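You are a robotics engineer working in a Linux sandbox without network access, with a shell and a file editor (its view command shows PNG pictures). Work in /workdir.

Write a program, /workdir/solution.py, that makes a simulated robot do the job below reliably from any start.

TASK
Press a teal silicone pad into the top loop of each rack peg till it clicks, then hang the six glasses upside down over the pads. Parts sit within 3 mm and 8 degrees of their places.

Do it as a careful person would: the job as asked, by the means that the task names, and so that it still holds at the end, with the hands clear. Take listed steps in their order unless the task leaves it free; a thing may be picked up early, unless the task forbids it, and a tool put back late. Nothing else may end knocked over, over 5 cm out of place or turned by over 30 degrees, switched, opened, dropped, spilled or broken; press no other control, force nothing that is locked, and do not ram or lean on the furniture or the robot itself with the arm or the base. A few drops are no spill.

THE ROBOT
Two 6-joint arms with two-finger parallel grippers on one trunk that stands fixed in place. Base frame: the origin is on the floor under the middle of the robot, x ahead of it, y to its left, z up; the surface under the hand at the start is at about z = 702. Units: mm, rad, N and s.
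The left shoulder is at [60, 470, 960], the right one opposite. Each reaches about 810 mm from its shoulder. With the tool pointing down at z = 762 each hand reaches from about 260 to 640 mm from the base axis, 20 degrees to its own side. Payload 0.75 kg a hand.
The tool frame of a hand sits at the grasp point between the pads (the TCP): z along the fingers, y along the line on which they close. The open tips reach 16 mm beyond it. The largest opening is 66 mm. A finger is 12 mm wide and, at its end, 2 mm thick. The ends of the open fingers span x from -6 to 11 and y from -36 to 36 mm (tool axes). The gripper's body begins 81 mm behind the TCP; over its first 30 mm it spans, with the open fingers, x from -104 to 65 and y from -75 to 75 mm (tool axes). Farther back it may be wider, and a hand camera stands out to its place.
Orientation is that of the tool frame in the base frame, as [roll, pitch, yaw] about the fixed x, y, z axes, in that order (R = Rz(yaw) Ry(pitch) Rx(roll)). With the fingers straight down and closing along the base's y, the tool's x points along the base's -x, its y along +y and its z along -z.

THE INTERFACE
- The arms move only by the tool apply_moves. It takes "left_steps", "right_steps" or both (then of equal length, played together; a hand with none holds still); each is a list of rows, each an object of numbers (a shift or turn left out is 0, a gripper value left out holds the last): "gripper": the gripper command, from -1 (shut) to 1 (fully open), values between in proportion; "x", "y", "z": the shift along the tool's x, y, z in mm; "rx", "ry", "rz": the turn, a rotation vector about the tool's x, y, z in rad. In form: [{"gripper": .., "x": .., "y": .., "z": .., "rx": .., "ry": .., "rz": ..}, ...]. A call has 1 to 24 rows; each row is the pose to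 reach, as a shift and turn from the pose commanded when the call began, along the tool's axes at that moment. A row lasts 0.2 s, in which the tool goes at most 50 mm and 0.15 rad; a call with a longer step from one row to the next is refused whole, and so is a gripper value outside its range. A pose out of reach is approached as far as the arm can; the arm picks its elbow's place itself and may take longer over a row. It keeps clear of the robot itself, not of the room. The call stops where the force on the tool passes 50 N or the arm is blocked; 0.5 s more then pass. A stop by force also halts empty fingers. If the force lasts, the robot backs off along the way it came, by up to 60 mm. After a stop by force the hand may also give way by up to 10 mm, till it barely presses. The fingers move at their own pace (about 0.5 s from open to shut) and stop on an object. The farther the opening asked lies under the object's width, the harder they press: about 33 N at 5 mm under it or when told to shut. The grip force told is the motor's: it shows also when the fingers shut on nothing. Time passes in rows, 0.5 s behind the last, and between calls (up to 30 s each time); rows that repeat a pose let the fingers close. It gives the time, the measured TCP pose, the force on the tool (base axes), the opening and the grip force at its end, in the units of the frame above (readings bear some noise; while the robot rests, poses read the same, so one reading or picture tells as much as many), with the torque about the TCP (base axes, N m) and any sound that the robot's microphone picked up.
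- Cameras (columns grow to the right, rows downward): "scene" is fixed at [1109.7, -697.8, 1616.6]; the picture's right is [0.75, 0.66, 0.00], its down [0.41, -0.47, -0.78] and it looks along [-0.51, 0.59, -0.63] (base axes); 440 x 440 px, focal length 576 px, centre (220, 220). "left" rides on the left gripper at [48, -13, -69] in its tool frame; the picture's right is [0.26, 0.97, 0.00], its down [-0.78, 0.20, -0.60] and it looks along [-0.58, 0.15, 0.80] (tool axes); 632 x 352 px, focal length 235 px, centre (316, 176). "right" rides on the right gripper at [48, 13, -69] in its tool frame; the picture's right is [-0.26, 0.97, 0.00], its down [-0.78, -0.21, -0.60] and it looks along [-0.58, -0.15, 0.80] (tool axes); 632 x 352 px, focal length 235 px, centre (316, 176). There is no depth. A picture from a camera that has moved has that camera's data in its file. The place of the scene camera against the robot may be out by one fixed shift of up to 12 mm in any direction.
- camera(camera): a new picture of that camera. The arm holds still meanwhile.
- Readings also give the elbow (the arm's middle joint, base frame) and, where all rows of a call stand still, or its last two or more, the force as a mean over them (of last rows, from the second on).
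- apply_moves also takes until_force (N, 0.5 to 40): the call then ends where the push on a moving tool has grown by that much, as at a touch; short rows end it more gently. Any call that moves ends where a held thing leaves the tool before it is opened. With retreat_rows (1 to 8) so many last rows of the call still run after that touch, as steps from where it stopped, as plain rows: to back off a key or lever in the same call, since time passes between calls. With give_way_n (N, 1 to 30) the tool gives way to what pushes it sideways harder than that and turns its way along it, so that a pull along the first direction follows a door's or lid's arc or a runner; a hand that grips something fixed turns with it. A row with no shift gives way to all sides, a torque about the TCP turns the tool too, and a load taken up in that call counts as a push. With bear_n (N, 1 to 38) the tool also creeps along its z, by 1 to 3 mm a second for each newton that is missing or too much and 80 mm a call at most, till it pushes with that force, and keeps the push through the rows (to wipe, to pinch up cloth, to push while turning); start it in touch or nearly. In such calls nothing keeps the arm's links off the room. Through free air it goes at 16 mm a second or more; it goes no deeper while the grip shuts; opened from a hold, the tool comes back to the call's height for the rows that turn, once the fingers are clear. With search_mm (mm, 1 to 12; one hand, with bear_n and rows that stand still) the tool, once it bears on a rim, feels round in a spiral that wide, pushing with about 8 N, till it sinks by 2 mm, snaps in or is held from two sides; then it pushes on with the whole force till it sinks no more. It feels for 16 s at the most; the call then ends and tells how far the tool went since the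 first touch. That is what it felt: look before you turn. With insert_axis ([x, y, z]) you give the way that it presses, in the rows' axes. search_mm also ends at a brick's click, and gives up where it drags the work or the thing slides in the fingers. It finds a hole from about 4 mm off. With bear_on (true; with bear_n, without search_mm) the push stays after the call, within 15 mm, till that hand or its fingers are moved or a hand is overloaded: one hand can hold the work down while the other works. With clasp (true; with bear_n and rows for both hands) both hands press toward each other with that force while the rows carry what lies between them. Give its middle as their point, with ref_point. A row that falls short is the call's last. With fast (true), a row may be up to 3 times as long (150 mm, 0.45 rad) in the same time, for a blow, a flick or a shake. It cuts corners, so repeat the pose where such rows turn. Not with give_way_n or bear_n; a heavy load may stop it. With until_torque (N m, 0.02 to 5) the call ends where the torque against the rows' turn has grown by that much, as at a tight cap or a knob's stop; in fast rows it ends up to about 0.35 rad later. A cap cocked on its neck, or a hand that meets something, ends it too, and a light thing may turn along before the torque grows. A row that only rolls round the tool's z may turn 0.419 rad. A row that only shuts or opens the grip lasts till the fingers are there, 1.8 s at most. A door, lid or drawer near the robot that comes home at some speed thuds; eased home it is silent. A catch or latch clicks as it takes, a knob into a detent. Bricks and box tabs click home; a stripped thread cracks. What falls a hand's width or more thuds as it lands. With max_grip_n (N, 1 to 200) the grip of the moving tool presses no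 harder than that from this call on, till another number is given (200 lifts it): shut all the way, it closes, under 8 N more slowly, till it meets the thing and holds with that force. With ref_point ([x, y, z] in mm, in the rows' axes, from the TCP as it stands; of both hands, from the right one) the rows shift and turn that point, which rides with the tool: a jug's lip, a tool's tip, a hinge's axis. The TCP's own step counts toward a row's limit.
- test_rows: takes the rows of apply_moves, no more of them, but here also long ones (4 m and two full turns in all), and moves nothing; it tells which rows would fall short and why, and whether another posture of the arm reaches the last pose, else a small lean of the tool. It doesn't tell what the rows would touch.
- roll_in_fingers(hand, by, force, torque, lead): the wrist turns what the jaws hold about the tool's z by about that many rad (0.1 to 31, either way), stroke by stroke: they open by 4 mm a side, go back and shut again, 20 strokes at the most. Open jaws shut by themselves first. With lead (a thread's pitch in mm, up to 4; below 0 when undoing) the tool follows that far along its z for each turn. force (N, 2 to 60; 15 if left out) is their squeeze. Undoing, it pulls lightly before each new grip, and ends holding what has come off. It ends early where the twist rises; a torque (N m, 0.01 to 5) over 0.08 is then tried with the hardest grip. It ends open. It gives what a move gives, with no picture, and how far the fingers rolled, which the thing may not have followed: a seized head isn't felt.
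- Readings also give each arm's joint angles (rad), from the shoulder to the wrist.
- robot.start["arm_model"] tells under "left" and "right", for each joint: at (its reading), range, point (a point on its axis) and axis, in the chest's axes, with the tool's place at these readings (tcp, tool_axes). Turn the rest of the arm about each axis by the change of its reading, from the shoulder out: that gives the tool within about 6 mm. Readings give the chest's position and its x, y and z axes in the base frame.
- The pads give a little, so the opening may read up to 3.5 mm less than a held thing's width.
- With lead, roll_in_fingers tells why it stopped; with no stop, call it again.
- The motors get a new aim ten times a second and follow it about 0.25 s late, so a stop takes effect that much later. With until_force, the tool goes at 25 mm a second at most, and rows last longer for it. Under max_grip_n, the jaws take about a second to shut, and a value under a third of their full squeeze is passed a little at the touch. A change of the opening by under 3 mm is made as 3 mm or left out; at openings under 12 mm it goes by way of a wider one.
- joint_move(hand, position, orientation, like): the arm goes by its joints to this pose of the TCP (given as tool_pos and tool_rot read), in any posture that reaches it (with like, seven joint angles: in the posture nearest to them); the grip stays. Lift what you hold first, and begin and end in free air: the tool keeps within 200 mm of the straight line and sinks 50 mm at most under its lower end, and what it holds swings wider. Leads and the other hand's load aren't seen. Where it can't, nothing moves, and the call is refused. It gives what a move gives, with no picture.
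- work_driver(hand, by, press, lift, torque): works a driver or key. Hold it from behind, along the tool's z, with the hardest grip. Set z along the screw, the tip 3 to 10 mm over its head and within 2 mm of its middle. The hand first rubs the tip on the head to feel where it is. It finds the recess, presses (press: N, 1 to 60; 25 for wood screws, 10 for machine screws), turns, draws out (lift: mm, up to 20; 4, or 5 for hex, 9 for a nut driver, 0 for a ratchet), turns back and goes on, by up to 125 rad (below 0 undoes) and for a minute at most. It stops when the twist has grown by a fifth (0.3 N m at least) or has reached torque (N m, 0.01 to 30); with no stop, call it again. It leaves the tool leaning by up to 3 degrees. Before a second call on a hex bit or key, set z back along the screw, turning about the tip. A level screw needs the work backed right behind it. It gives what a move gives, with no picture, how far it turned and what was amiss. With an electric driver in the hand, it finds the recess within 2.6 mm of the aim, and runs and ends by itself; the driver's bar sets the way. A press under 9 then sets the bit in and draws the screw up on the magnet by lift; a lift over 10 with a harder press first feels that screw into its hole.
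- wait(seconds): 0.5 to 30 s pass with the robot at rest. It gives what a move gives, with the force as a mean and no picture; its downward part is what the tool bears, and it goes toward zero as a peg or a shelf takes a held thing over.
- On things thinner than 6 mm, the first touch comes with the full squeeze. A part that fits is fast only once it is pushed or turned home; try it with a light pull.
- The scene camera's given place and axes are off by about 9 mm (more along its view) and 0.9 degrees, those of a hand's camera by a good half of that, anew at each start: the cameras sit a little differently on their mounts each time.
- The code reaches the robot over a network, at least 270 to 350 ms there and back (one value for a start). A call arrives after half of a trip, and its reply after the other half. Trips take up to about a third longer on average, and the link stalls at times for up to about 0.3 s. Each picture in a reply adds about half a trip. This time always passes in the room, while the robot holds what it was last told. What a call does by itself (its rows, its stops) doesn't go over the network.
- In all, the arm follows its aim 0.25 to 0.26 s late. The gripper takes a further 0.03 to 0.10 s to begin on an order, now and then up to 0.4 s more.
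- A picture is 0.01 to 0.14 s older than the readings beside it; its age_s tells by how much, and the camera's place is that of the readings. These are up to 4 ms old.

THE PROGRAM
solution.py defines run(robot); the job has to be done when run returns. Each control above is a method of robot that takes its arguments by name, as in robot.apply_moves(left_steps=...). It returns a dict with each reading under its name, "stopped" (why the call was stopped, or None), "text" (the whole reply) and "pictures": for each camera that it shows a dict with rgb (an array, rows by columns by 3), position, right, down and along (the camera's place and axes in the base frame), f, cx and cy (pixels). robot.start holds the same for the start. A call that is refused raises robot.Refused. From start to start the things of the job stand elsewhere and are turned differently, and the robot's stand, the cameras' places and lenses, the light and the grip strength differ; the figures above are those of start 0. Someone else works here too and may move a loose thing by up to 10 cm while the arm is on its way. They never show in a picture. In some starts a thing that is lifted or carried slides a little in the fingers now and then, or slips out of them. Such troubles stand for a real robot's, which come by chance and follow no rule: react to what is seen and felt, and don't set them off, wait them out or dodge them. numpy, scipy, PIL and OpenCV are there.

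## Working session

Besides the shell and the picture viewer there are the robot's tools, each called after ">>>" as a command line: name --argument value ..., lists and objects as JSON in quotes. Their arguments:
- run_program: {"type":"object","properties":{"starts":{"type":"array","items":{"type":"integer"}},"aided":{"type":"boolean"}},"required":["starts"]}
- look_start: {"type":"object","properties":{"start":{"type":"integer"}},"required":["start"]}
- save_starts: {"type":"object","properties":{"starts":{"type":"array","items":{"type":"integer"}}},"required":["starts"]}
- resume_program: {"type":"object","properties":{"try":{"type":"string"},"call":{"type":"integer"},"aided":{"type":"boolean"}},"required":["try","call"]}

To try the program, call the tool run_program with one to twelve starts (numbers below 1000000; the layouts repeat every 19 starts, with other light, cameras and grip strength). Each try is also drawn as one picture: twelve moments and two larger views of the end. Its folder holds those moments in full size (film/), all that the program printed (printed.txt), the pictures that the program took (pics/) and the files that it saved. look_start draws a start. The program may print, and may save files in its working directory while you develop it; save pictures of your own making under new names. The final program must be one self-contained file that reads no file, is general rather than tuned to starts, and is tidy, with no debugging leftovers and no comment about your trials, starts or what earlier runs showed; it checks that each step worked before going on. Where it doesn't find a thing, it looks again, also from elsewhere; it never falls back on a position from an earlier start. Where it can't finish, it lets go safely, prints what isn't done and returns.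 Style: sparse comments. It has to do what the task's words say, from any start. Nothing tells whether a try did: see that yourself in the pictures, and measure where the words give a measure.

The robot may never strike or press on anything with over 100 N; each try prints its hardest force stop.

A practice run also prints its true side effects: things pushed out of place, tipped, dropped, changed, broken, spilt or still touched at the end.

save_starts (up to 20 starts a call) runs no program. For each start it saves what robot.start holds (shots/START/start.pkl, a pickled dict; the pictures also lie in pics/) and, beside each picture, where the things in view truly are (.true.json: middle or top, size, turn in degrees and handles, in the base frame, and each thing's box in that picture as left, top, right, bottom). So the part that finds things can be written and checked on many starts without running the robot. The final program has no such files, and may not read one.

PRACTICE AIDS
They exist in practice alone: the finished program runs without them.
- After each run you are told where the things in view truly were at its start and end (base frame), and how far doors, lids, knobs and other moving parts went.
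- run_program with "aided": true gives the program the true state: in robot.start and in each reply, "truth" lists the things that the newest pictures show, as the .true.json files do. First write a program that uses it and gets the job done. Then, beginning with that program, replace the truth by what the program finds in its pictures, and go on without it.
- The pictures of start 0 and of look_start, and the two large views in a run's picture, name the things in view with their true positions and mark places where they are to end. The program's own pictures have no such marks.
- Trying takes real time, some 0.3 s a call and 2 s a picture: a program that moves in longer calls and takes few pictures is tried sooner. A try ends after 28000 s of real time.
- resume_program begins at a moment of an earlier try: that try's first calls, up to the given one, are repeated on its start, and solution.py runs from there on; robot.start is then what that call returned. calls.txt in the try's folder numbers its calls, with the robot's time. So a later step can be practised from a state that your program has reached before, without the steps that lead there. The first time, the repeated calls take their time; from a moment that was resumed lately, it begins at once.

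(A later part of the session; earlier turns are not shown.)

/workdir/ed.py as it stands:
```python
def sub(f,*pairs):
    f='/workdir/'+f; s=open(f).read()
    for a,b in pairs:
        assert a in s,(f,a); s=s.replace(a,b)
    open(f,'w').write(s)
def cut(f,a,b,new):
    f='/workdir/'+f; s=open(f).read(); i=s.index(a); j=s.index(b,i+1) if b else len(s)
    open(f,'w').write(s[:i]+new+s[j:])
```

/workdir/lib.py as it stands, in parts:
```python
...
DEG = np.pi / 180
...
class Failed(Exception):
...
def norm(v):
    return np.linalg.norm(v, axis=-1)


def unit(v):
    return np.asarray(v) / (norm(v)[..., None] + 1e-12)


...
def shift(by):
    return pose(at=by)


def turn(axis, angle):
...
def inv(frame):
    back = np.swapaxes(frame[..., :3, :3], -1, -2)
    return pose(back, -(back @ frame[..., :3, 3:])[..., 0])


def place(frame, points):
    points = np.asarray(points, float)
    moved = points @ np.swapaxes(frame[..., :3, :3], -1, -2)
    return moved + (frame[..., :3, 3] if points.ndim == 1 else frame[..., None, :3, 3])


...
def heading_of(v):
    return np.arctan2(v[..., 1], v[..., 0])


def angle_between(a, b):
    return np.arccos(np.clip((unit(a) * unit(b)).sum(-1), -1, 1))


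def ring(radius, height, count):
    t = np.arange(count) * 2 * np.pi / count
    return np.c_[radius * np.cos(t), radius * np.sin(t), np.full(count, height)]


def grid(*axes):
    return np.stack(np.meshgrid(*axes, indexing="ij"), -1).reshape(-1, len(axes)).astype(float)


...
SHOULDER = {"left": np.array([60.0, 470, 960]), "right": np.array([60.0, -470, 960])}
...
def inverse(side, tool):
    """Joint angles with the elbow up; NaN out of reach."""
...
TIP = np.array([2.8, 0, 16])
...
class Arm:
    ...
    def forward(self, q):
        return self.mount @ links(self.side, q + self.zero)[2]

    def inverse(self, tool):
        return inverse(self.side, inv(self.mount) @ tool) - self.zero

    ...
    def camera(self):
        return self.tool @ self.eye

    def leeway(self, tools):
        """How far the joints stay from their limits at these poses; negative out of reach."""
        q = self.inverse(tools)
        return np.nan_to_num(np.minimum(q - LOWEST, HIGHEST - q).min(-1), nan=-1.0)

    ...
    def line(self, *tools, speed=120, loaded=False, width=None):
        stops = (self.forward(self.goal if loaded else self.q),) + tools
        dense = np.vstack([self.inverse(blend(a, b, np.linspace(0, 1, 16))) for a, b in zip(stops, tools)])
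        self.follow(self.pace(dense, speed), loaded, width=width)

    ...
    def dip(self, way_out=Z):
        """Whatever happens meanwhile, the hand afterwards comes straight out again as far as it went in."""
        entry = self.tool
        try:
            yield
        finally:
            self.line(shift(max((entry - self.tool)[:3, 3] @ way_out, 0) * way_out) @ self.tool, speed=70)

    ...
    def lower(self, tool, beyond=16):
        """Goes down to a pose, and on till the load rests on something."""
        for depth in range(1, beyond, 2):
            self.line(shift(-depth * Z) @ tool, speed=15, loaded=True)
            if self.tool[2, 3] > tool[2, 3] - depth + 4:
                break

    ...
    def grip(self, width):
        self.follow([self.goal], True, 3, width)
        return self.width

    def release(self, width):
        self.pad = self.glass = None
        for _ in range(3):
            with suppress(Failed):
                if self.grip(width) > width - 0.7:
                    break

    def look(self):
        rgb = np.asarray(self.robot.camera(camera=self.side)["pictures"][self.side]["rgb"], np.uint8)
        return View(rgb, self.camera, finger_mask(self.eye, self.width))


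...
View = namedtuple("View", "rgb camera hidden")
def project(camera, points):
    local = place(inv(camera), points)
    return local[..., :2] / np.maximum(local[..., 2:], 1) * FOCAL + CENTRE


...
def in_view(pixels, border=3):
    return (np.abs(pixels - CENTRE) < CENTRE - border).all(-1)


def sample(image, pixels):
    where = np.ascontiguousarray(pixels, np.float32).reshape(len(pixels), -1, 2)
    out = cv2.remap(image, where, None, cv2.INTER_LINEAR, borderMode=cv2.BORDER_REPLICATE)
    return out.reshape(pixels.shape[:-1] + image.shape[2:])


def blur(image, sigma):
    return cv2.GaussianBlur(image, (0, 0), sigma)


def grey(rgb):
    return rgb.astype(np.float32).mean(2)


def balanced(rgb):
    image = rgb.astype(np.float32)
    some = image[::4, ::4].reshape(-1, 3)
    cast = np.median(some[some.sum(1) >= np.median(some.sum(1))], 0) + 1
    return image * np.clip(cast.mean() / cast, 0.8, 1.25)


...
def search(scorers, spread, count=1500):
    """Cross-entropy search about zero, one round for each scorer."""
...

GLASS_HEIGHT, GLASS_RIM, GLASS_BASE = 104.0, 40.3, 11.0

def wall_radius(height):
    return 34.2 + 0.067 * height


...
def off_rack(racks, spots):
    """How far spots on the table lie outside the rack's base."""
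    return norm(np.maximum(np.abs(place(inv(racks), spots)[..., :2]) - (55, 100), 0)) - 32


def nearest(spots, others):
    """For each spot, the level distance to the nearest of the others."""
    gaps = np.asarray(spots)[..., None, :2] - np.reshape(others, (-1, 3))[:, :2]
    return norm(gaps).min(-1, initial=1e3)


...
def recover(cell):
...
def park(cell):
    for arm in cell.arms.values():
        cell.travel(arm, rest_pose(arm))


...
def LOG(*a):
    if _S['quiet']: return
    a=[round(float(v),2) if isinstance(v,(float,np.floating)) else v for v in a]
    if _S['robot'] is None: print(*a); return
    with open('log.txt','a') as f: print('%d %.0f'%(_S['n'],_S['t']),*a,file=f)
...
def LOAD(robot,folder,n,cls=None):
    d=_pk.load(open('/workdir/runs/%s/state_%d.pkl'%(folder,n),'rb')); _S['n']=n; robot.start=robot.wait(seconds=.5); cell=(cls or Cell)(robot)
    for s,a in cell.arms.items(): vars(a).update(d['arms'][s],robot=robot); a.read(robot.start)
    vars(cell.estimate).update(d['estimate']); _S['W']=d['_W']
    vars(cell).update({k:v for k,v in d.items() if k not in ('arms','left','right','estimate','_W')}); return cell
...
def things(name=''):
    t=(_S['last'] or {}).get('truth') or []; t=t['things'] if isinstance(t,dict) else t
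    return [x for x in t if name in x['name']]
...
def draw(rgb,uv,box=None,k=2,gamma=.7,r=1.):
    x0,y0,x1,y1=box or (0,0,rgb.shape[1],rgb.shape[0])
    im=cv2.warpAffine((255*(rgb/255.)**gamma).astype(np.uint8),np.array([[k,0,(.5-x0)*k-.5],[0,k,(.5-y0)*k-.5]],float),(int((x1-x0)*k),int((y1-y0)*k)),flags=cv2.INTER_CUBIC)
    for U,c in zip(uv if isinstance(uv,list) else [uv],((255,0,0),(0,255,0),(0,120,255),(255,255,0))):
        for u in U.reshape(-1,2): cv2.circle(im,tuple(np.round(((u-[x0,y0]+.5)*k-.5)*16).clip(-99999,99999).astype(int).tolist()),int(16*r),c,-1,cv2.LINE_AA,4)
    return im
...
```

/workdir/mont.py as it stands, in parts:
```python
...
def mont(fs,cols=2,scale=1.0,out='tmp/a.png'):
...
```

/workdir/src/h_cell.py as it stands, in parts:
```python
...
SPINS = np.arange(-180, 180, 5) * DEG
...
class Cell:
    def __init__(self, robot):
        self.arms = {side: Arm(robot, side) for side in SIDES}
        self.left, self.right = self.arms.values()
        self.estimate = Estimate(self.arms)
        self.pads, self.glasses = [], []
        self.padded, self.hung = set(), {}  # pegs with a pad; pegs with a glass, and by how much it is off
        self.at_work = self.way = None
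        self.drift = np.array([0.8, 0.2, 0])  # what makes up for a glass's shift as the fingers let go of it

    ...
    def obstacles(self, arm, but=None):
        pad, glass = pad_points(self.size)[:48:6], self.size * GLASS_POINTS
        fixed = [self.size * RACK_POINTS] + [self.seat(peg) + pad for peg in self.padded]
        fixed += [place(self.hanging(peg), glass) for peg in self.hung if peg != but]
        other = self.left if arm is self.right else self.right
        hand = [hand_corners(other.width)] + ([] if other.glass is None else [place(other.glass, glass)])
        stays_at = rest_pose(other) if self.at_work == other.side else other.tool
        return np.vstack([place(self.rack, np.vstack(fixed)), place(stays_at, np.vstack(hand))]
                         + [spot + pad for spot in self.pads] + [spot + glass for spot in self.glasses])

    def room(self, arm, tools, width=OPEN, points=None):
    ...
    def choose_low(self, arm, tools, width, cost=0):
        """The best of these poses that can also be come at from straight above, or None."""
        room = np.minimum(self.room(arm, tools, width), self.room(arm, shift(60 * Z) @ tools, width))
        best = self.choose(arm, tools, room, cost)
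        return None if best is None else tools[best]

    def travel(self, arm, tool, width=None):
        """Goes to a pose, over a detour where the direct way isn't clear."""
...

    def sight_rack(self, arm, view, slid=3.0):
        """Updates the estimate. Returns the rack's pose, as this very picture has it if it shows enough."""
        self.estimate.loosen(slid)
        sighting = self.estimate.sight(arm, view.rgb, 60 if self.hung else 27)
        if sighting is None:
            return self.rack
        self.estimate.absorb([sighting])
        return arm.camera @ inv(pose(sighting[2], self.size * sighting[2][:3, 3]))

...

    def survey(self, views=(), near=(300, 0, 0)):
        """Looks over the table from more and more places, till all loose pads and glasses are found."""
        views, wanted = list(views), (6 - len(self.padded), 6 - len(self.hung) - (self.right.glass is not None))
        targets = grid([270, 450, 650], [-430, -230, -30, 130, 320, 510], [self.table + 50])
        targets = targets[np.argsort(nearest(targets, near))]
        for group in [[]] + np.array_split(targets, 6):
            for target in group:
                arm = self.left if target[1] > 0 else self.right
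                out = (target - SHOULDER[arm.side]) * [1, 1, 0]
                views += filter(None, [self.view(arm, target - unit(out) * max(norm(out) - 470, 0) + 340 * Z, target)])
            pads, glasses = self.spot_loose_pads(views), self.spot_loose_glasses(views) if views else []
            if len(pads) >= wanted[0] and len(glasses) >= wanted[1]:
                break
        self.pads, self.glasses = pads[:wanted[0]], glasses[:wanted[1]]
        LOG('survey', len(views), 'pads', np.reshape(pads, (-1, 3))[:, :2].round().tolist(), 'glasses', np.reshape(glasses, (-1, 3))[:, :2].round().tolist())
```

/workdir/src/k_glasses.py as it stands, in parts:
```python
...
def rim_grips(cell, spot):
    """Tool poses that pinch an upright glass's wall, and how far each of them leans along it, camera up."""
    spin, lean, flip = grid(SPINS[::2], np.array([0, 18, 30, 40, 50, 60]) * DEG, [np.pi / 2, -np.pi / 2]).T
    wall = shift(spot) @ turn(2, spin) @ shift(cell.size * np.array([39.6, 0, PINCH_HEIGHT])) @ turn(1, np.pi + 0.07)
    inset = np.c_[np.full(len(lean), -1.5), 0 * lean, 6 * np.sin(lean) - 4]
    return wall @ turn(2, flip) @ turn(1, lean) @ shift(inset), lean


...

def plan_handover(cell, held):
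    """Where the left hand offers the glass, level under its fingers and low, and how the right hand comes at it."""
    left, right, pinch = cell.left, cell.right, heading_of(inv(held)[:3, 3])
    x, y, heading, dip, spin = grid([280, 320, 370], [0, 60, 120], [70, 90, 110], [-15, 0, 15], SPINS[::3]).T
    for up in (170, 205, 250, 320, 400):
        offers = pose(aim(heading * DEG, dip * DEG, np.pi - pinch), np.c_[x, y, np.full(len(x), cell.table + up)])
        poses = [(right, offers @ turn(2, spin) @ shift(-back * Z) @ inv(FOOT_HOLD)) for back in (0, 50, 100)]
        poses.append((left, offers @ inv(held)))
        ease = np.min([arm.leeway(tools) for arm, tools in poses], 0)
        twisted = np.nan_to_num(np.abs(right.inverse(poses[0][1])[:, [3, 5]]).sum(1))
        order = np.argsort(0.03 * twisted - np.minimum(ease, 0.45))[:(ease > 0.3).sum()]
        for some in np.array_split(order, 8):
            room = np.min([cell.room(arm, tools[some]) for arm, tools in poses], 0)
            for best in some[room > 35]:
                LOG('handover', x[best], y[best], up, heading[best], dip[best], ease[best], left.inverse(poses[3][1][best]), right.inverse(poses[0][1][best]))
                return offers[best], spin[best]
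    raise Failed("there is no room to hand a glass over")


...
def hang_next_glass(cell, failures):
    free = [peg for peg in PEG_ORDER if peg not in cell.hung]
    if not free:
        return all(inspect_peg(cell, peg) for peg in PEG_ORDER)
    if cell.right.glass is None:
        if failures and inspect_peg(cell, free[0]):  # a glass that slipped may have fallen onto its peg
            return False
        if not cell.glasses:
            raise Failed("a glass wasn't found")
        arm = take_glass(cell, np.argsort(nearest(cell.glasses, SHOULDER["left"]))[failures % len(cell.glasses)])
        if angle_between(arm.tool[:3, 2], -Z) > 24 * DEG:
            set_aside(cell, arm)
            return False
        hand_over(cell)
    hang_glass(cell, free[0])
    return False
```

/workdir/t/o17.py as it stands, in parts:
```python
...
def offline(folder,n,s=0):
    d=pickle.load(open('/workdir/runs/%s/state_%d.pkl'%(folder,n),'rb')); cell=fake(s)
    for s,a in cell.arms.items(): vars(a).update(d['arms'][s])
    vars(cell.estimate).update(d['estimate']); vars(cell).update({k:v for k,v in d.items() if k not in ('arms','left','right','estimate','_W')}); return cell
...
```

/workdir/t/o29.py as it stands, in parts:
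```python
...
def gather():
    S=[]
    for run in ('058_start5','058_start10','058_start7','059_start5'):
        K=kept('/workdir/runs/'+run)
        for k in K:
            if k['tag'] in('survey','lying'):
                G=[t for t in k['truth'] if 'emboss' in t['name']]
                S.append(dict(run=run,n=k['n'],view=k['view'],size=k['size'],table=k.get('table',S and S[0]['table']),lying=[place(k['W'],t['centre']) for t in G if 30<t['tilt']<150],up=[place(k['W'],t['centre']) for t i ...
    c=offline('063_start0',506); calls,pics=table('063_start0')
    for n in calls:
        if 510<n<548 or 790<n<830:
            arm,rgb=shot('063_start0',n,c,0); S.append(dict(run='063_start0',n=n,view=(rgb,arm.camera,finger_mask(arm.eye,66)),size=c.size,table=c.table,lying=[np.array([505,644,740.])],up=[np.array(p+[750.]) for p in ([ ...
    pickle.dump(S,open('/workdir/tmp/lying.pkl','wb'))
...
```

View /workdir/tmp/a.png

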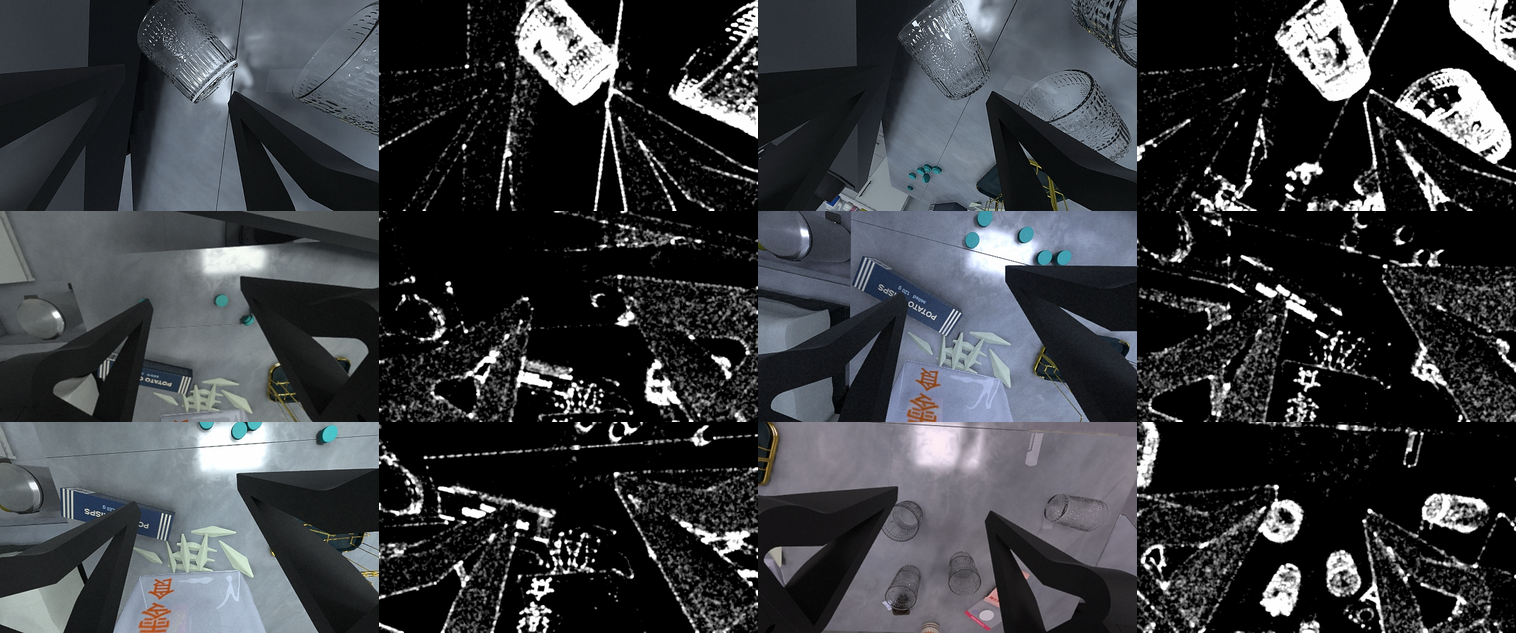

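```bash
cd /workdir && cat >> src/f_glass.py <<'EOF'


def grain(view):
    """Near 1 where the picture shows a fine pattern such as a glass's, near -1 where it is smooth."""
    corners = cv2.cornerMinEigenVal(blur(np.log(grey(view.rgb) + 25), 0.7), 3)
    rough = blur(np.sqrt(np.maximum(corners, 1e-9)), 1)
    return np.clip(np.log2(rough / np.percentile(rough[~view.hidden], 40)) - 1.8, -1, 1).astype(np.float32) * ~view.hidden


def tipped_glass(spot, heading, tilt, size):
    """A glass that touches the table, with its middle over a spot."""
    height = size * (GLASS_HEIGHT / 2 * np.cos(tilt) + wall_radius(0) * np.sin(tilt))
    return shift(spot + np.multiply.outer(height, Z)) @ turn(2, heading) @ turn(1, tilt) @ shift(-size * GLASS_HEIGHT / 2 * Z)


def spot_grainy(views, table):
    """Spots on the table over which all views show a fine pattern, the clearest first."""
    spots, total, shown = grid(np.arange(190, 830, 10), np.arange(-500, 750, 10), [table]), 0, 10
    for view in views:
        pixels = project(view.camera, spots[:, None] + np.vstack([ring(15, 60, 4), ring(30, 38, 12)]))
        near = norm((spots - view.camera[:3, 3])[:, None, :2]) < 330
        weights = in_view(pixels) * near * sample(np.float32(~view.hidden), pixels)
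        total, shown = total + (sample(grain(view), pixels) * weights).sum(1), shown + weights.sum(1)
    score = (total / shown).reshape(64, -1)
    score = np.where(score == ndimage.maximum_filter(score, 11), score, 0).ravel()
    LOG('  grainy', np.c_[spots[:, :2], score][np.argsort(-score)[:(score > 0.1).sum()]].round(2).tolist())
    return spots[np.argsort(-score)[:(score > 0.1).sum()]]


def fit_lying_glass(view, spot, size):
    """The pose of a glass on its side near a spot, and how much grainier the picture is inside its outline."""
    image, outline = grain(view), np.vstack([ring(wall_radius(h) + 2, h, 24) for h in (-1, GLASS_HEIGHT + 1)])

    def posed(step):
        return tipped_glass(spot + step * [1, 1, 0], step[2], LYING, size)

    def contrast(step):
        mask, hull = np.zeros(image.shape, np.uint8), np.int32(project(inv(posed(step)) @ view.camera, size * outline))
        inside = cv2.fillConvexPoly(mask, cv2.convexHull(hull), 1)
        return cv2.mean(image, inside)[0] - cv2.mean(image, cv2.dilate(inside, np.ones((15, 15))) - inside)[0] / 3

    steps = [start * Z + search([lambda d: np.array([*map(contrast, start * Z + d)])] * 7, (14, 14, 0.5), 200)
             for start in np.arange(4) * np.pi / 2]
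    LOG('  lying', *[np.r_[step[:2], step[2] / DEG, contrast(step)] for step in steps])
    return posed(max(steps, key=contrast)), max(map(contrast, steps))
EOF
sed -i 's/^GLASS_HEIGHT, GLASS_RIM, GLASS_BASE = 104.0, 40.3, 11.0/&\nLYING = 86.5 * DEG/' src/f_glass.py; python build.py; cat > t/o30.py <<'EOF'
import sys,time; sys.path.insert(0,'/workdir/t')
from o29 import S,mont
from lib import *
import lib
ims=[]
for run in ('058_start5','058_start10','058_start7','063_start0','059_start5'):
    L=[s for s in S if s['run']==run and s['n']<600]; views=[View(*s['view']) for s in L]; s=L[-1]
    print(run,'lying',np.array(s['lying'])[:,:2].round().tolist(),'up',np.array(s['up'])[:,:2].round().tolist(),'rack',s['rack'][:2,3])
    t=time.time(); C=spot_grainy(views,s['table']); print(time.time()-t)
    for c in C:
        if nearest(c,s['up'])<55 or off_rack(s['rack'],c)<15: continue
        ok=[v for v in views if in_view(project(v.camera,c+38*Z),35) and sample(blur(np.float32(v.hidden),20),project(v.camera,c+38*Z)[None,None])[0,0]<.15]
        if not ok: continue
        v=min(ok,key=lambda v:norm((v.camera[:3,3]-c)[:2])); t=time.time(); g,q=fit_lying_glass(v,c,s['size']); print(c,round(q,2),'err',nearest(place(g,52*Z),s['lying']),time.time()-t)
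        u=project(v.camera,c+38*Z).astype(int); r=int(24000/norm(v.camera[:3,3]-c-38*Z))
        im=draw(v.rgb,[project(inv(g)@v.camera,ring(wall_radius(h),h,30)) for h in (0,104)],(u[0]-r,u[1]-r,u[0]+r,u[1]+r),125/r); cv2.putText(im,'%.2f'%q,(5,20),0,.6,(255,255,0)); ims.append(im)
mont(ims,6)
EOF
python t/o30.py | cut -c1-250
```

```text
UNUSED fit_lying_glass
UNUSED spot_grainy
058_start5 lying [[235.0, 264.0], [416.0, 286.0]] up [[336.0, 398.0], [446.0, 403.0], [614.0, 389.0], [684.0, 271.0]] rack [573.99  34.85]
  grainy [[690.0, 270.0, 0.86], [340.0, 400.0, 0.7], [620.0, 390.0, 0.7], [440.0, 400.0, 0.69], [260.0, 270.0, 0.6], [450.0, 290.0, 0.55], [620.0, -60.0, 0.49], [580.0, 140.0, 0.45], [650.0, 580.0, 0.44], [820.0, -360.0, 0.17]]
0.2983415126800537
  lying [-21.86  -1.21 -31.79   0.7 ] [-20.47  -4.36 152.59   0.72] [-23.03  -3.67 153.38   0.75] [-21.66  -1.   328.59   0.7 ]
[260.   270.   710.24] 0.75 err 3.361919470042903 1.4754385948181152
  lying [-26.75  -5.08  -1.69   0.5 ] [-9.55  2.62 73.33  0.47] [-31.46  -2.92 170.89   0.57] [-11.33   2.2  251.68   0.46]
[450.   290.   710.24] 0.57 err 2.8167613115568173 1.503589391708374
  lying [ 20.88  11.87 -13.25   0.52] [ 26.28  11.73 163.51   0.47] [ 25.6   12.91 161.7    0.47] [ 20.54  11.73 346.61   0.52]
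[650.   580.   710.24] 0.52 err 398.192140570595 1.502755880355835
  lying [52.53  1.1   8.94  0.26] [-17.13   6.48 159.81   0.1 ] [-19.01  -0.13 177.42   0.11] [-22.77   7.4  341.76   0.08]
[ 820.   -360.    710.24] 0.26 err 790.1225084332859 1.4899263381958008
058_start10 lying [[233.0, 475.0], [241.0, 215.0], [583.0, 275.0]] up [[487.0, 387.0], [649.0, 445.0], [668.0, 304.0]] rack [564.25  53.54]
  grainy [[640.0, 290.0, 0.63], [650.0, 450.0, 0.56], [590.0, 160.0, 0.53], [580.0, -40.0, 0.51], [480.0, 380.0, 0.48], [260.0, 490.0, 0.46], [560.0, 270.0, 0.46], [610.0, 60.0, 0.45], [700.0, 590.0, 0.41], [260.0, 200.0, 0.37], [820.0, 250.0, 0.25],
0.28259801864624023
  lying [-23.94 -10.16   4.74   0.63] [-1.96  8.09 96.23  0.5 ] [-25.26 -13.16 186.31   0.68] [ -5.97   5.39 274.15   0.48]
[260.   490.   699.95] 0.68 err 1.6665111940933521 1.481719970703125
  lying [23.27  8.53 23.35  0.6 ] [47.14 18.63 24.35  0.52] [ 29.69   9.95 197.96   0.54] [ 59.68  21.86 199.06   0.56]
[560.   270.   699.95] 0.6 err 3.196980240198432 1.474550724029541
  lying [ 18.45   1.19 -21.77   0.48] [ 23.55   1.61 162.36   0.44] [ 22.77   2.55 161.26   0.44] [ 18.38   1.31 338.09   0.48]
[700.   590.   699.95] 0.48 err 343.5812324705852 1.5109877586364746
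  lying [-17.72  18.91 -69.39   0.83] [-17.82  15.09 114.31   0.84] [-16.84  14.69 114.35   0.84] [-17.87  18.84 289.11   0.83]
[260.   200.   699.95] 0.84 err 1.3721255383411415 1.4971885681152344
  lying [22.81  5.72 78.    0.31] [23.06  5.44 77.87  0.31] [ 16.85   0.06 247.61   0.3 ] [ 19.72  -1.3  247.19   0.3 ]
[820.   250.   699.95] 0.31 err 260.96629699948164 1.4633073806762695
058_start7 lying [[238.0, 292.0], [401.0, 189.0]] up [[478.0, 444.0], [681.0, 387.0], [575.0, 470.0], [654.0, 251.0]] rack [578.74 -61.81]
  grainy [[260.0, 290.0, 0.71], [560.0, 30.0, 0.71], [230.0, 480.0, 0.59], [730.0, 460.0, 0.5], [480.0, 450.0, 0.5], [590.0, 130.0, 0.48], [430.0, 210.0, 0.47], [590.0, -170.0, 0.44], [660.0, 250.0, 0.44], [670.0, 390.0, 0.39], [710.0, 80.0, 0.36]]
0.27332520484924316
  lying [  5.61  17.86 -32.92   0.77] [-39.46  13.38  88.54   0.78] [-36.08  13.   271.74   0.79] [-30.47  12.54 261.86   0.78]
[260.  290.  696.1] 0.79 err 17.435536516561523 1.4664251804351807
  lying [10.83 -8.63 47.22  0.8 ] [ 23.05 -13.28 140.12   0.83] [ 13.73 -29.45 171.01   0.83] [ 23.32 -15.46 313.09   0.82]
[230.  480.  696.1] 0.83 err 175.40518170629306 1.475886344909668
  lying [ 14.53  -6.65 -45.76   0.33] [ 22.68 -17.96 152.3    0.31] [ 28.25 -11.52 164.83   0.32] [ 14.93  -7.36 315.26   0.33]
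[730.  460.  696.1] 0.33 err 433.63511760869335 1.4634146690368652
  lying [-22.46  -5.35  34.93   0.64] [ -4.97 -23.95 114.19   0.68] [ -5.83   0.26 204.73   0.65] [-24.51  -7.86 223.14   0.64]
[590.  130.  696.1] 0.68 err 201.6414656501938 1.4768271446228027
  lying [ -4.22 -80.25  27.68   0.65] [  4.34 -74.43  30.48   0.6 ] [  3.09 -72.13  29.69   0.58] [  8.58 -53.91 292.51   0.42]
[430.  210.  696.1] 0.65 err 63.99009932039958 1.465287685394287
  lying [  4.12  60.91 -89.76   0.1 ] [ 22.34  31.91 136.87   0.08] [ 5.57 39.14 92.58  0.09] [  7.25  38.45 262.24   0.09]
[710.   80.  696.1] 0.1 err 316.89258730679035 1.4328696727752686
063_start0 lying [[505.0, 644.0]] up [[552.0, 226.0], [695.0, 385.0], [758.0, 224.0]] rack [ 385.1  -227.56]
  grainy [[700.0, 380.0, 0.69], [750.0, 230.0, 0.67], [550.0, 220.0, 0.63], [490.0, 620.0, 0.61], [330.0, -200.0, 0.53], [440.0, -250.0, 0.51], [750.0, 540.0, 0.5], [420.0, -160.0, 0.49], [820.0, -450.0, 0.13]]
0.2875490188598633
  lying [15.8  25.08 84.22  0.8 ] [14.65 23.42 84.19  0.81] [16.28 25.28 83.6   0.81] [ 18.31  31.15 254.84   0.78]
[490.   620.   701.39] 0.81 err 0.6002198084496692 1.4509267807006836
  lying [ 17.37   4.74 -25.58   0.47] [  6.03  11.6  155.51   0.43] [ 23.84   1.9  155.51   0.44] [ 19.1    4.38 333.39   0.47]
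[750.   540.   701.39] 0.47 err 282.3534434118445 1.4258520603179932
  lying [-27.13  13.29  -5.11   0.28] [19.83 21.21 95.22  0.2 ] [-17.65   5.95 169.61   0.28] [ 23.95  15.82 264.82   0.19]
[ 820.   -450.    701.39] 0.28 err 1000.0 1.4441137313842773
059_start5 lying [[235.0, 264.0], [416.0, 286.0]] up [[336.0, 398.0], [446.0, 403.0], [614.0, 389.0], [684.0, 271.0]] rack [573.99  34.85]
  grainy [[260.0, 260.0, 0.71], [440.0, 280.0, 0.6], [340.0, 390.0, 0.57], [670.0, 270.0, 0.37], [540.0, 70.0, 0.33]]
0.08951616287231445
  lying [-30.7    3.15 -14.02   0.84] [-21.93   5.01 152.44   0.93] [-22.2    4.45 151.44   0.92] [-26.83   8.74 328.35   0.82]
[260.   260.   710.24] 0.93 err 3.343133581270064 1.5082454681396484
  lying [-26.35   8.77 -16.55   0.9 ] [-20.92   6.73 171.01   0.95] [-21.6    7.25 170.61   0.95] [-26.37   8.84 343.54   0.9 ]
[440.   280.   710.24] 0.95 err 2.787635333712457 1.5168743133544922
```

View /workdir/tmp/a.png

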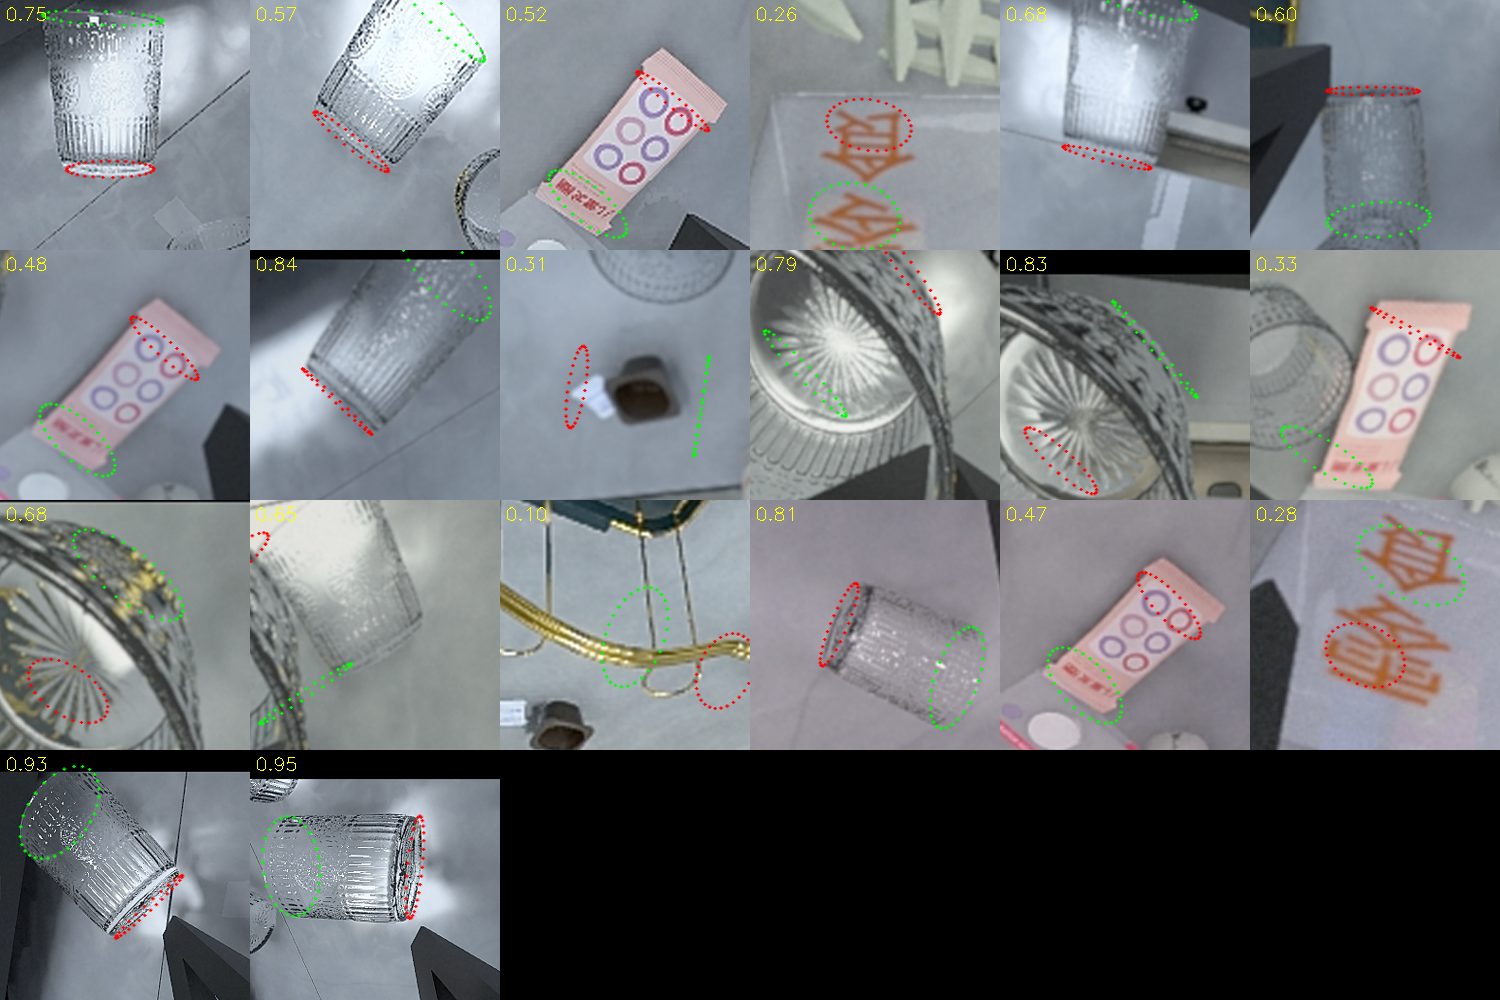

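```bash
cd /workdir && python - <<'EOF'
from ed import *
cut('src/f_glass.py','def grain','def tipped_glass','''def grain(view):
    """Near 1 where the picture shows a fine colourless pattern such as a glass's, near -1 elsewhere."""
    corners = cv2.cornerMinEigenVal(blur(np.log(grey(view.rgb) + 25), 0.7), 3)
    rough, colour = blur(np.sqrt(np.maximum(corners, 1e-9)), 1), blur(balanced(view.rgb), 2)
    level = np.log2(rough / np.percentile(rough[~view.hidden], 40)) - 1.8
    return np.float32(np.clip(np.minimum(level, 3 - 20 * np.ptp(colour, 2) / (colour.max(2) + 20)), -1, 1) * ~view.hidden)


''')
sub('src/h_cell.py',('''        self.pads, self.glasses = [], []
''','''        self.pads, self.glasses, self.fallen = [], [], []
'''),
('''[spot + glass for spot in self.glasses])''','''[spot + glass for spot in self.glasses]
                         + [place(lying, glass) for lying in self.fallen])'''),
('''    def sight_rack(''','''    def view_down(self, target, height):
        arm = self.left if target[1] > 0 else self.right
        out = (target - SHOULDER[arm.side]) * [1, 1, 0]
        return self.view(arm, target - unit(out) * max(norm(out) - 470, 0) + height * Z, target)

    def sight_rack('''),
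('''            for target in group:
                arm = self.left if target[1] > 0 else self.right
                out = (target - SHOULDER[arm.side]) * [1, 1, 0]
                views += filter(None, [self.view(arm, target - unit(out) * max(norm(out) - 470, 0) + 340 * Z, target)])
''','''            views += filter(None, [self.view_down(target, 340) for target in group])
'''),
('''    def survey(''','''    def fallen_glasses(self, views):
        """Looks closely at grainy spots that nothing accounts for. Gives the poses of glasses that lie still there."""
        for spot in spot_grainy(views, self.table):
            if nearest(spot, self.glasses) > 55 and off_rack(self.rack, spot) > 25 and self.view_down(spot + 40 * Z, 230):
                for _ in range(40):
                    glass, quality = fit_lying_glass(self.arms[self.at_work].look(), spot, self.size)
                    spot, before = np.r_[place(glass, self.size * GLASS_HEIGHT / 2 * Z)[:2], self.table], spot
                    if quality < 0.5 or norm(spot - before) < 2:
                        break
                if quality > 0.5 and nearest(spot, self.glasses) > 65:
                    yield glass

    def survey('''),
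('''        self.pads, self.glasses = pads[:wanted[0]], glasses[:wanted[1]]
''','''        self.pads, self.glasses = pads[:wanted[0]], glasses[:wanted[1]]
        self.fallen = list(itertools.islice(self.fallen_glasses(views), wanted[1] - len(self.glasses)))
'''))
sub('src/f_glass.py',('''    return spots[np.argsort(-score)[:(score > 0.1).sum()]]''','''    return spots[np.argsort(-score)[:(score > 0.15).sum()]]'''))
sub('src/k_glasses.py',('''def plan_handover(''','''def plan_raising(cell, glass, spot):
    """An arm and its tool poses: down before a lying glass's mouth, in over its wall, and up with it till it stands."""
    share, grips = np.linspace(0, 1, 7)[:, None], rim_grips(cell, 0 * Z)[0]
    rising = shift(4 * Z) @ tipped_glass(spot, heading_of(glass[:3, 2]) + share * SPINS[9::9], LYING * (1 - share), cell.size)
    coming = np.array([shift(110 * Z) @ glass @ shift(32 * Z), glass @ shift(32 * Z), glass])
    glasses = np.vstack([np.broadcast_to(coming[:, None], rising[:3].shape), rising])
    tools = (glasses[:, :, None] @ grips[place(glass @ grips, TIP)[:, 2] > cell.table + 22]).reshape(10, -1, 4, 4)
    for arm in (cell.left, cell.right):
        ways = tools[:, (np.abs(np.diff(arm.inverse(tools), axis=0)) < 0.9).all((0, 2)) & (arm.leeway(tools).min(0) > 0.1)]
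        room = np.min([cell.room(arm, step, 30) for step in ways], 0)
        if (room > 6).any():
            merit = np.minimum(room, 25) - 15 * ways[:, :, 2, 2].max(0) - 2 * np.ptp(arm.inverse(ways), 0).sum(1)
            return arm, ways[:, np.argmax(np.where(room > 6, merit, -np.inf))]
    return None, None


def pull_out(cell, glass):
    """Draws a lying glass along foot first, with the open fingers set astride it."""
    flip, lean = grid([0, np.pi], np.arange(-45, 46, 15) * DEG).T
    tools = shift(place(glass, 20 * Z) + 22 * Z) @ turn(2, heading_of(glass[:3, 2]) + flip) @ turn(1, np.pi + lean) @ shift(-TIP)
    pull = shift(glass[:3, 2] * [-90, -90, 0])
    for arm in (cell.left, cell.right):
        tool = cell.choose_low(arm, tools, 60, 20 * np.abs(lean) - np.clip(cell.room(arm, pull @ tools), -100, 10))
        if tool is not None and cell.room(arm, pull @ tool[None]) > 3:
            LOG('pull', arm.side, angle_between(tool[:3, 2], -Z) / DEG)
            cell.travel(arm, shift(60 * Z) @ tool, width=55 * cell.size)
            with arm.dip():
                arm.line(shift(8 * Z) @ tool, speed=50)
                arm.lower(shift(6 * Z) @ tool)
                return arm.line(pull @ shift(-2 * Z) @ arm.forward(arm.goal), speed=30, loaded=True)
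    raise Failed("a glass lies where no hand can get at it")


def raise_glass(cell):
    """Stands a fallen glass up where it lies, or else draws it into the open."""
    glass = cell.fallen.pop()
    spot = np.r_[place(glass, cell.size * GLASS_HEIGHT / 2 * Z)[:2], cell.table]
    arm, tools = plan_raising(cell, glass, spot)
    if arm is None:
        pull_out(cell, glass)
    else:
        LOG('raise', arm.side, spot, heading_of(glass[:3, 2]) / DEG, angle_between(tools[:, :3, 2], -Z) / DEG)
        cell.travel(arm, tools[0], width=30)
        with arm.dip():
            with suppress(Failed):
                arm.line(*tools[1:3], speed=45)
                if arm.grip(0) > 1.2:
                    arm.line(*tools[3:], speed=60)
                    arm.lower(shift(-2 * Z) @ tools[-1])
                else:
                    arm.line(tools[1], speed=45)
            LOG('  raised', arm.width)
            arm.release(30)
    cell.survey(near=spot)


def plan_handover('''),
('''        if not cell.glasses:
''','''        if cell.fallen:
            return raise_glass(cell)
        if not cell.glasses:
'''))
EOF
python build.py; python t/o30.py | grep -v "  lying" | cut -c1-250; cat > t/o31.py <<'EOF'
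import sys,time; sys.path.insert(0,'/workdir/t')
from o22 import *
c=offline('063_start0',506); c.glasses=[]; c.fallen=[]; t=time.time()
for x in (240,320,420,520,620,700):
    row=[]
    for y in (-450,-20,120,270,450,640):
        s=''
        for h in range(0,360,45):
            spot=np.array([x,y,c.table]); g=tipped_glass(spot,h*DEG,LYING,c.size); a,T=plan_raising(c,g,spot); s+='.' if a is None else a.side[0].upper() if T[2,2,2]<-.4 else a.side[0]
        row.append(s)
    print(x,*row,round(time.time()-t),flush=True)
EOF
python t/o31.py
```

```text
058_start5 lying [[235.0, 264.0], [416.0, 286.0]] up [[336.0, 398.0], [446.0, 403.0], [614.0, 389.0], [684.0, 271.0]] rack [573.99  34.85]
  grainy [[690.0, 270.0, 0.86], [340.0, 400.0, 0.7], [620.0, 390.0, 0.7], [440.0, 400.0, 0.69], [260.0, 270.0, 0.6], [450.0, 290.0, 0.55]]
0.754758358001709
[260.   270.   710.24] 0.75 err 3.361919470042903 1.3948302268981934
[450.   290.   710.24] 0.57 err 2.8167613115568173 1.393071174621582
058_start10 lying [[233.0, 475.0], [241.0, 215.0], [583.0, 275.0]] up [[487.0, 387.0], [649.0, 445.0], [668.0, 304.0]] rack [564.25  53.54]
  grainy [[640.0, 290.0, 0.63], [650.0, 450.0, 0.54], [260.0, 490.0, 0.46], [560.0, 270.0, 0.46], [490.0, 390.0, 0.45], [260.0, 200.0, 0.37], [700.0, 580.0, 0.11]]
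0.7200579643249512
[260.   490.   699.95] 0.69 err 0.7703413855706593 1.4253802299499512
[560.   270.   699.95] 0.6 err 3.196980240198432 1.4282770156860352
[260.   200.   699.95] 0.84 err 1.3721255383411415 1.4560213088989258
058_start7 lying [[238.0, 292.0], [401.0, 189.0]] up [[478.0, 444.0], [681.0, 387.0], [575.0, 470.0], [654.0, 251.0]] rack [578.74 -61.81]
  grainy [[280.0, 300.0, 0.64], [230.0, 480.0, 0.59], [480.0, 450.0, 0.5], [430.0, 210.0, 0.47], [660.0, 250.0, 0.44], [590.0, 130.0, 0.4], [670.0, 390.0, 0.39], [710.0, 80.0, 0.36], [590.0, 40.0, 0.28], [730.0, 460.0, 0.26], [620.0, -50.0, 0.13]]
0.7416112422943115
[280.  300.  696.1] 0.78 err 21.57649185878083 1.4585285186767578
[230.  480.  696.1] 0.83 err 175.00720479133886 1.4266672134399414
[430.  210.  696.1] 0.65 err 63.99009932039958 1.4227385520935059
[590.  130.  696.1] 0.53 err 190.02689968064985 1.4485862255096436
[710.   80.  696.1] -0.18 err 268.4759082588365 1.4623665809631348
[730.  460.  696.1] 0.16 err 411.8412547616965 1.484342336654663
063_start0 lying [[505.0, 644.0]] up [[552.0, 226.0], [695.0, 385.0], [758.0, 224.0]] rack [ 385.1  -227.56]
  grainy [[700.0, 380.0, 0.69], [750.0, 230.0, 0.67], [550.0, 220.0, 0.63], [490.0, 620.0, 0.61], [440.0, -250.0, 0.27], [330.0, -200.0, 0.21]]
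0.7433111667633057
[490.   620.   701.39] 0.81 err 0.6002198084496692 1.4594807624816895
059_start5 lying [[235.0, 264.0], [416.0, 286.0]] up [[336.0, 398.0], [446.0, 403.0], [614.0, 389.0], [684.0, 271.0]] rack [573.99  34.85]
  grainy [[260.0, 250.0, 0.71], [450.0, 280.0, 0.59], [340.0, 390.0, 0.57], [670.0, 270.0, 0.37]]
0.2398545742034912
[260.   250.   710.24] 0.93 err 3.4079787259814682 1.5150206089019775
[450.   280.   710.24] 0.95 err 2.693322365140581 1.4741272926330566
240 R.....RR lLL..... LLL...LL LLL...LL LLL...LL LLL...LL 8
320 Rr...rRR .LLl.... LLLl.LL. LLLl.lLL LLLl.lLL LLLl.lLL 14
420 RR..RRRR .LLLL... .LLLLL.. LLLLLLLL LLLLLLLL LLLLLLLL 19
520 .RR.RRRR ..lll... .LLLLL.. .LLLLLL. .LLLLLLL ..LLLLLL 22
620 ..RRRRR. ........ ..lLll.. ..LLLL.. ..LLLLL. ..lLLLL. 24
700 ...RRRr. ........ ........ ..LlLl.. ..lLLLl. ...lLlL. 26
```

```bash
cd /workdir && ls runs/058_start10/*.pkl runs/058_start7/*.pkl; cat > t/e27.py <<'EOF'
def _run(robot):
    cell=LOAD(robot,'058_start5',181); cell.survey(near=(300,300,0))
    for k in range(5):
        if not cell.fallen: break
        try: raise_glass(cell)
        except Failed as e: LOG('x',e); recover(cell)
        robot.camera(camera='scene'); LOG([(*t['centre'][:2],t['tilt']) for t in things('emboss')])
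    park(cell)
EOF
python build.py t/e27.py
```

```text
runs/058_start10/keep.pkl
runs/058_start10/state_175.pkl
runs/058_start10/state_57.pkl
runs/058_start7/keep.pkl
runs/058_start7/state_193.pkl
runs/058_start7/state_84.pkl
```

>>> resume_program --try "058_start5" --call 181 --aided true

```text
start 5: the program ran to its end; ended at 1124 s after 354 calls; force stops 0; side effects: glass was dropped, not set down; glass was dropped, not set down; glass was dropped, not set down; picture: runs/065_start5/film.png
truly, at the start (base frame, mm): embossed glass middle [338.0, 382.0, 760.0], turned -51.0 degrees; embossed glass middle [445.0, 406.0, 760.0], turned -40.0 degrees; embossed glass middle [374.0, 209.0, 760.0], turned -25.0 degrees; embossed glass middle [564.0, 245.0, 760.0], turned 26.0 degrees; embossed glass middle [613.0, 392.0, 760.0], turned 177.0 degrees; embossed glass middle [683.0, 274.0, 760.0], turned -176.0 degrees; silicone pad middle [438.0, -33.0, 716.0], turned 43.0 degrees; silicone pad middle [620.0, -156.0, 716.0], turned 8.0 degrees; silicone pad middle [318.0, -181.0, 716.0], turned -61.0 degrees; silicone pad middle [529.0, -166.0, 716.0], turned 99.0 degrees; silicone pad middle [589.0, -231.0, 716.0], turned 113.0 degrees; silicone pad middle [531.0, -259.0, 716.0], turned 123.0 degrees; glass rack middle [573.0, 38.0, 823.0], turned -74.0 degrees; drip tray middle [573.0, 38.0, 716.0], turned -74.0 degrees
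truly, at the end (base frame, mm): embossed glass middle [335.0, 401.0, 760.0], turned -52.0 degrees; embossed glass middle [445.0, 406.0, 760.0], turned -40.0 degrees; embossed glass middle [319.0, 241.0, 747.0], turned 47.0 degrees; embossed glass middle [500.0, 276.0, 746.0], turned 76.0 degrees; embossed glass middle [613.0, 392.0, 760.0], turned 177.0 degrees; embossed glass middle [683.0, 274.0, 760.0], turned -176.0 degrees; silicone pad middle [353.0, -221.0, 716.0], turned 28.0 degrees; silicone pad middle [390.0, -143.0, 716.0], turned 67.0 degrees; silicone pad middle [395.0, -535.0, 716.0], turned -35.0 degrees; silicone pad middle [386.0, -240.0, 725.0], turned 147.0 degrees; silicone pad middle [363.0, -170.0, 716.0], turned 96.0 degrees; silicone pad middle [346.0, -326.0, 716.0], turned 135.0 degrees
truly, parts that move: bottle flip cap turns from 0 (shut) to 150 (open) degrees: 133.4 at the start, 133.4 to 133.4 on the way, 133.4 at the end; tea box flap turns from 0 (shut) to 160 (open) degrees: 110.3 at the start, 110.3 to 110.3 on the way, 110.3 at the end
```

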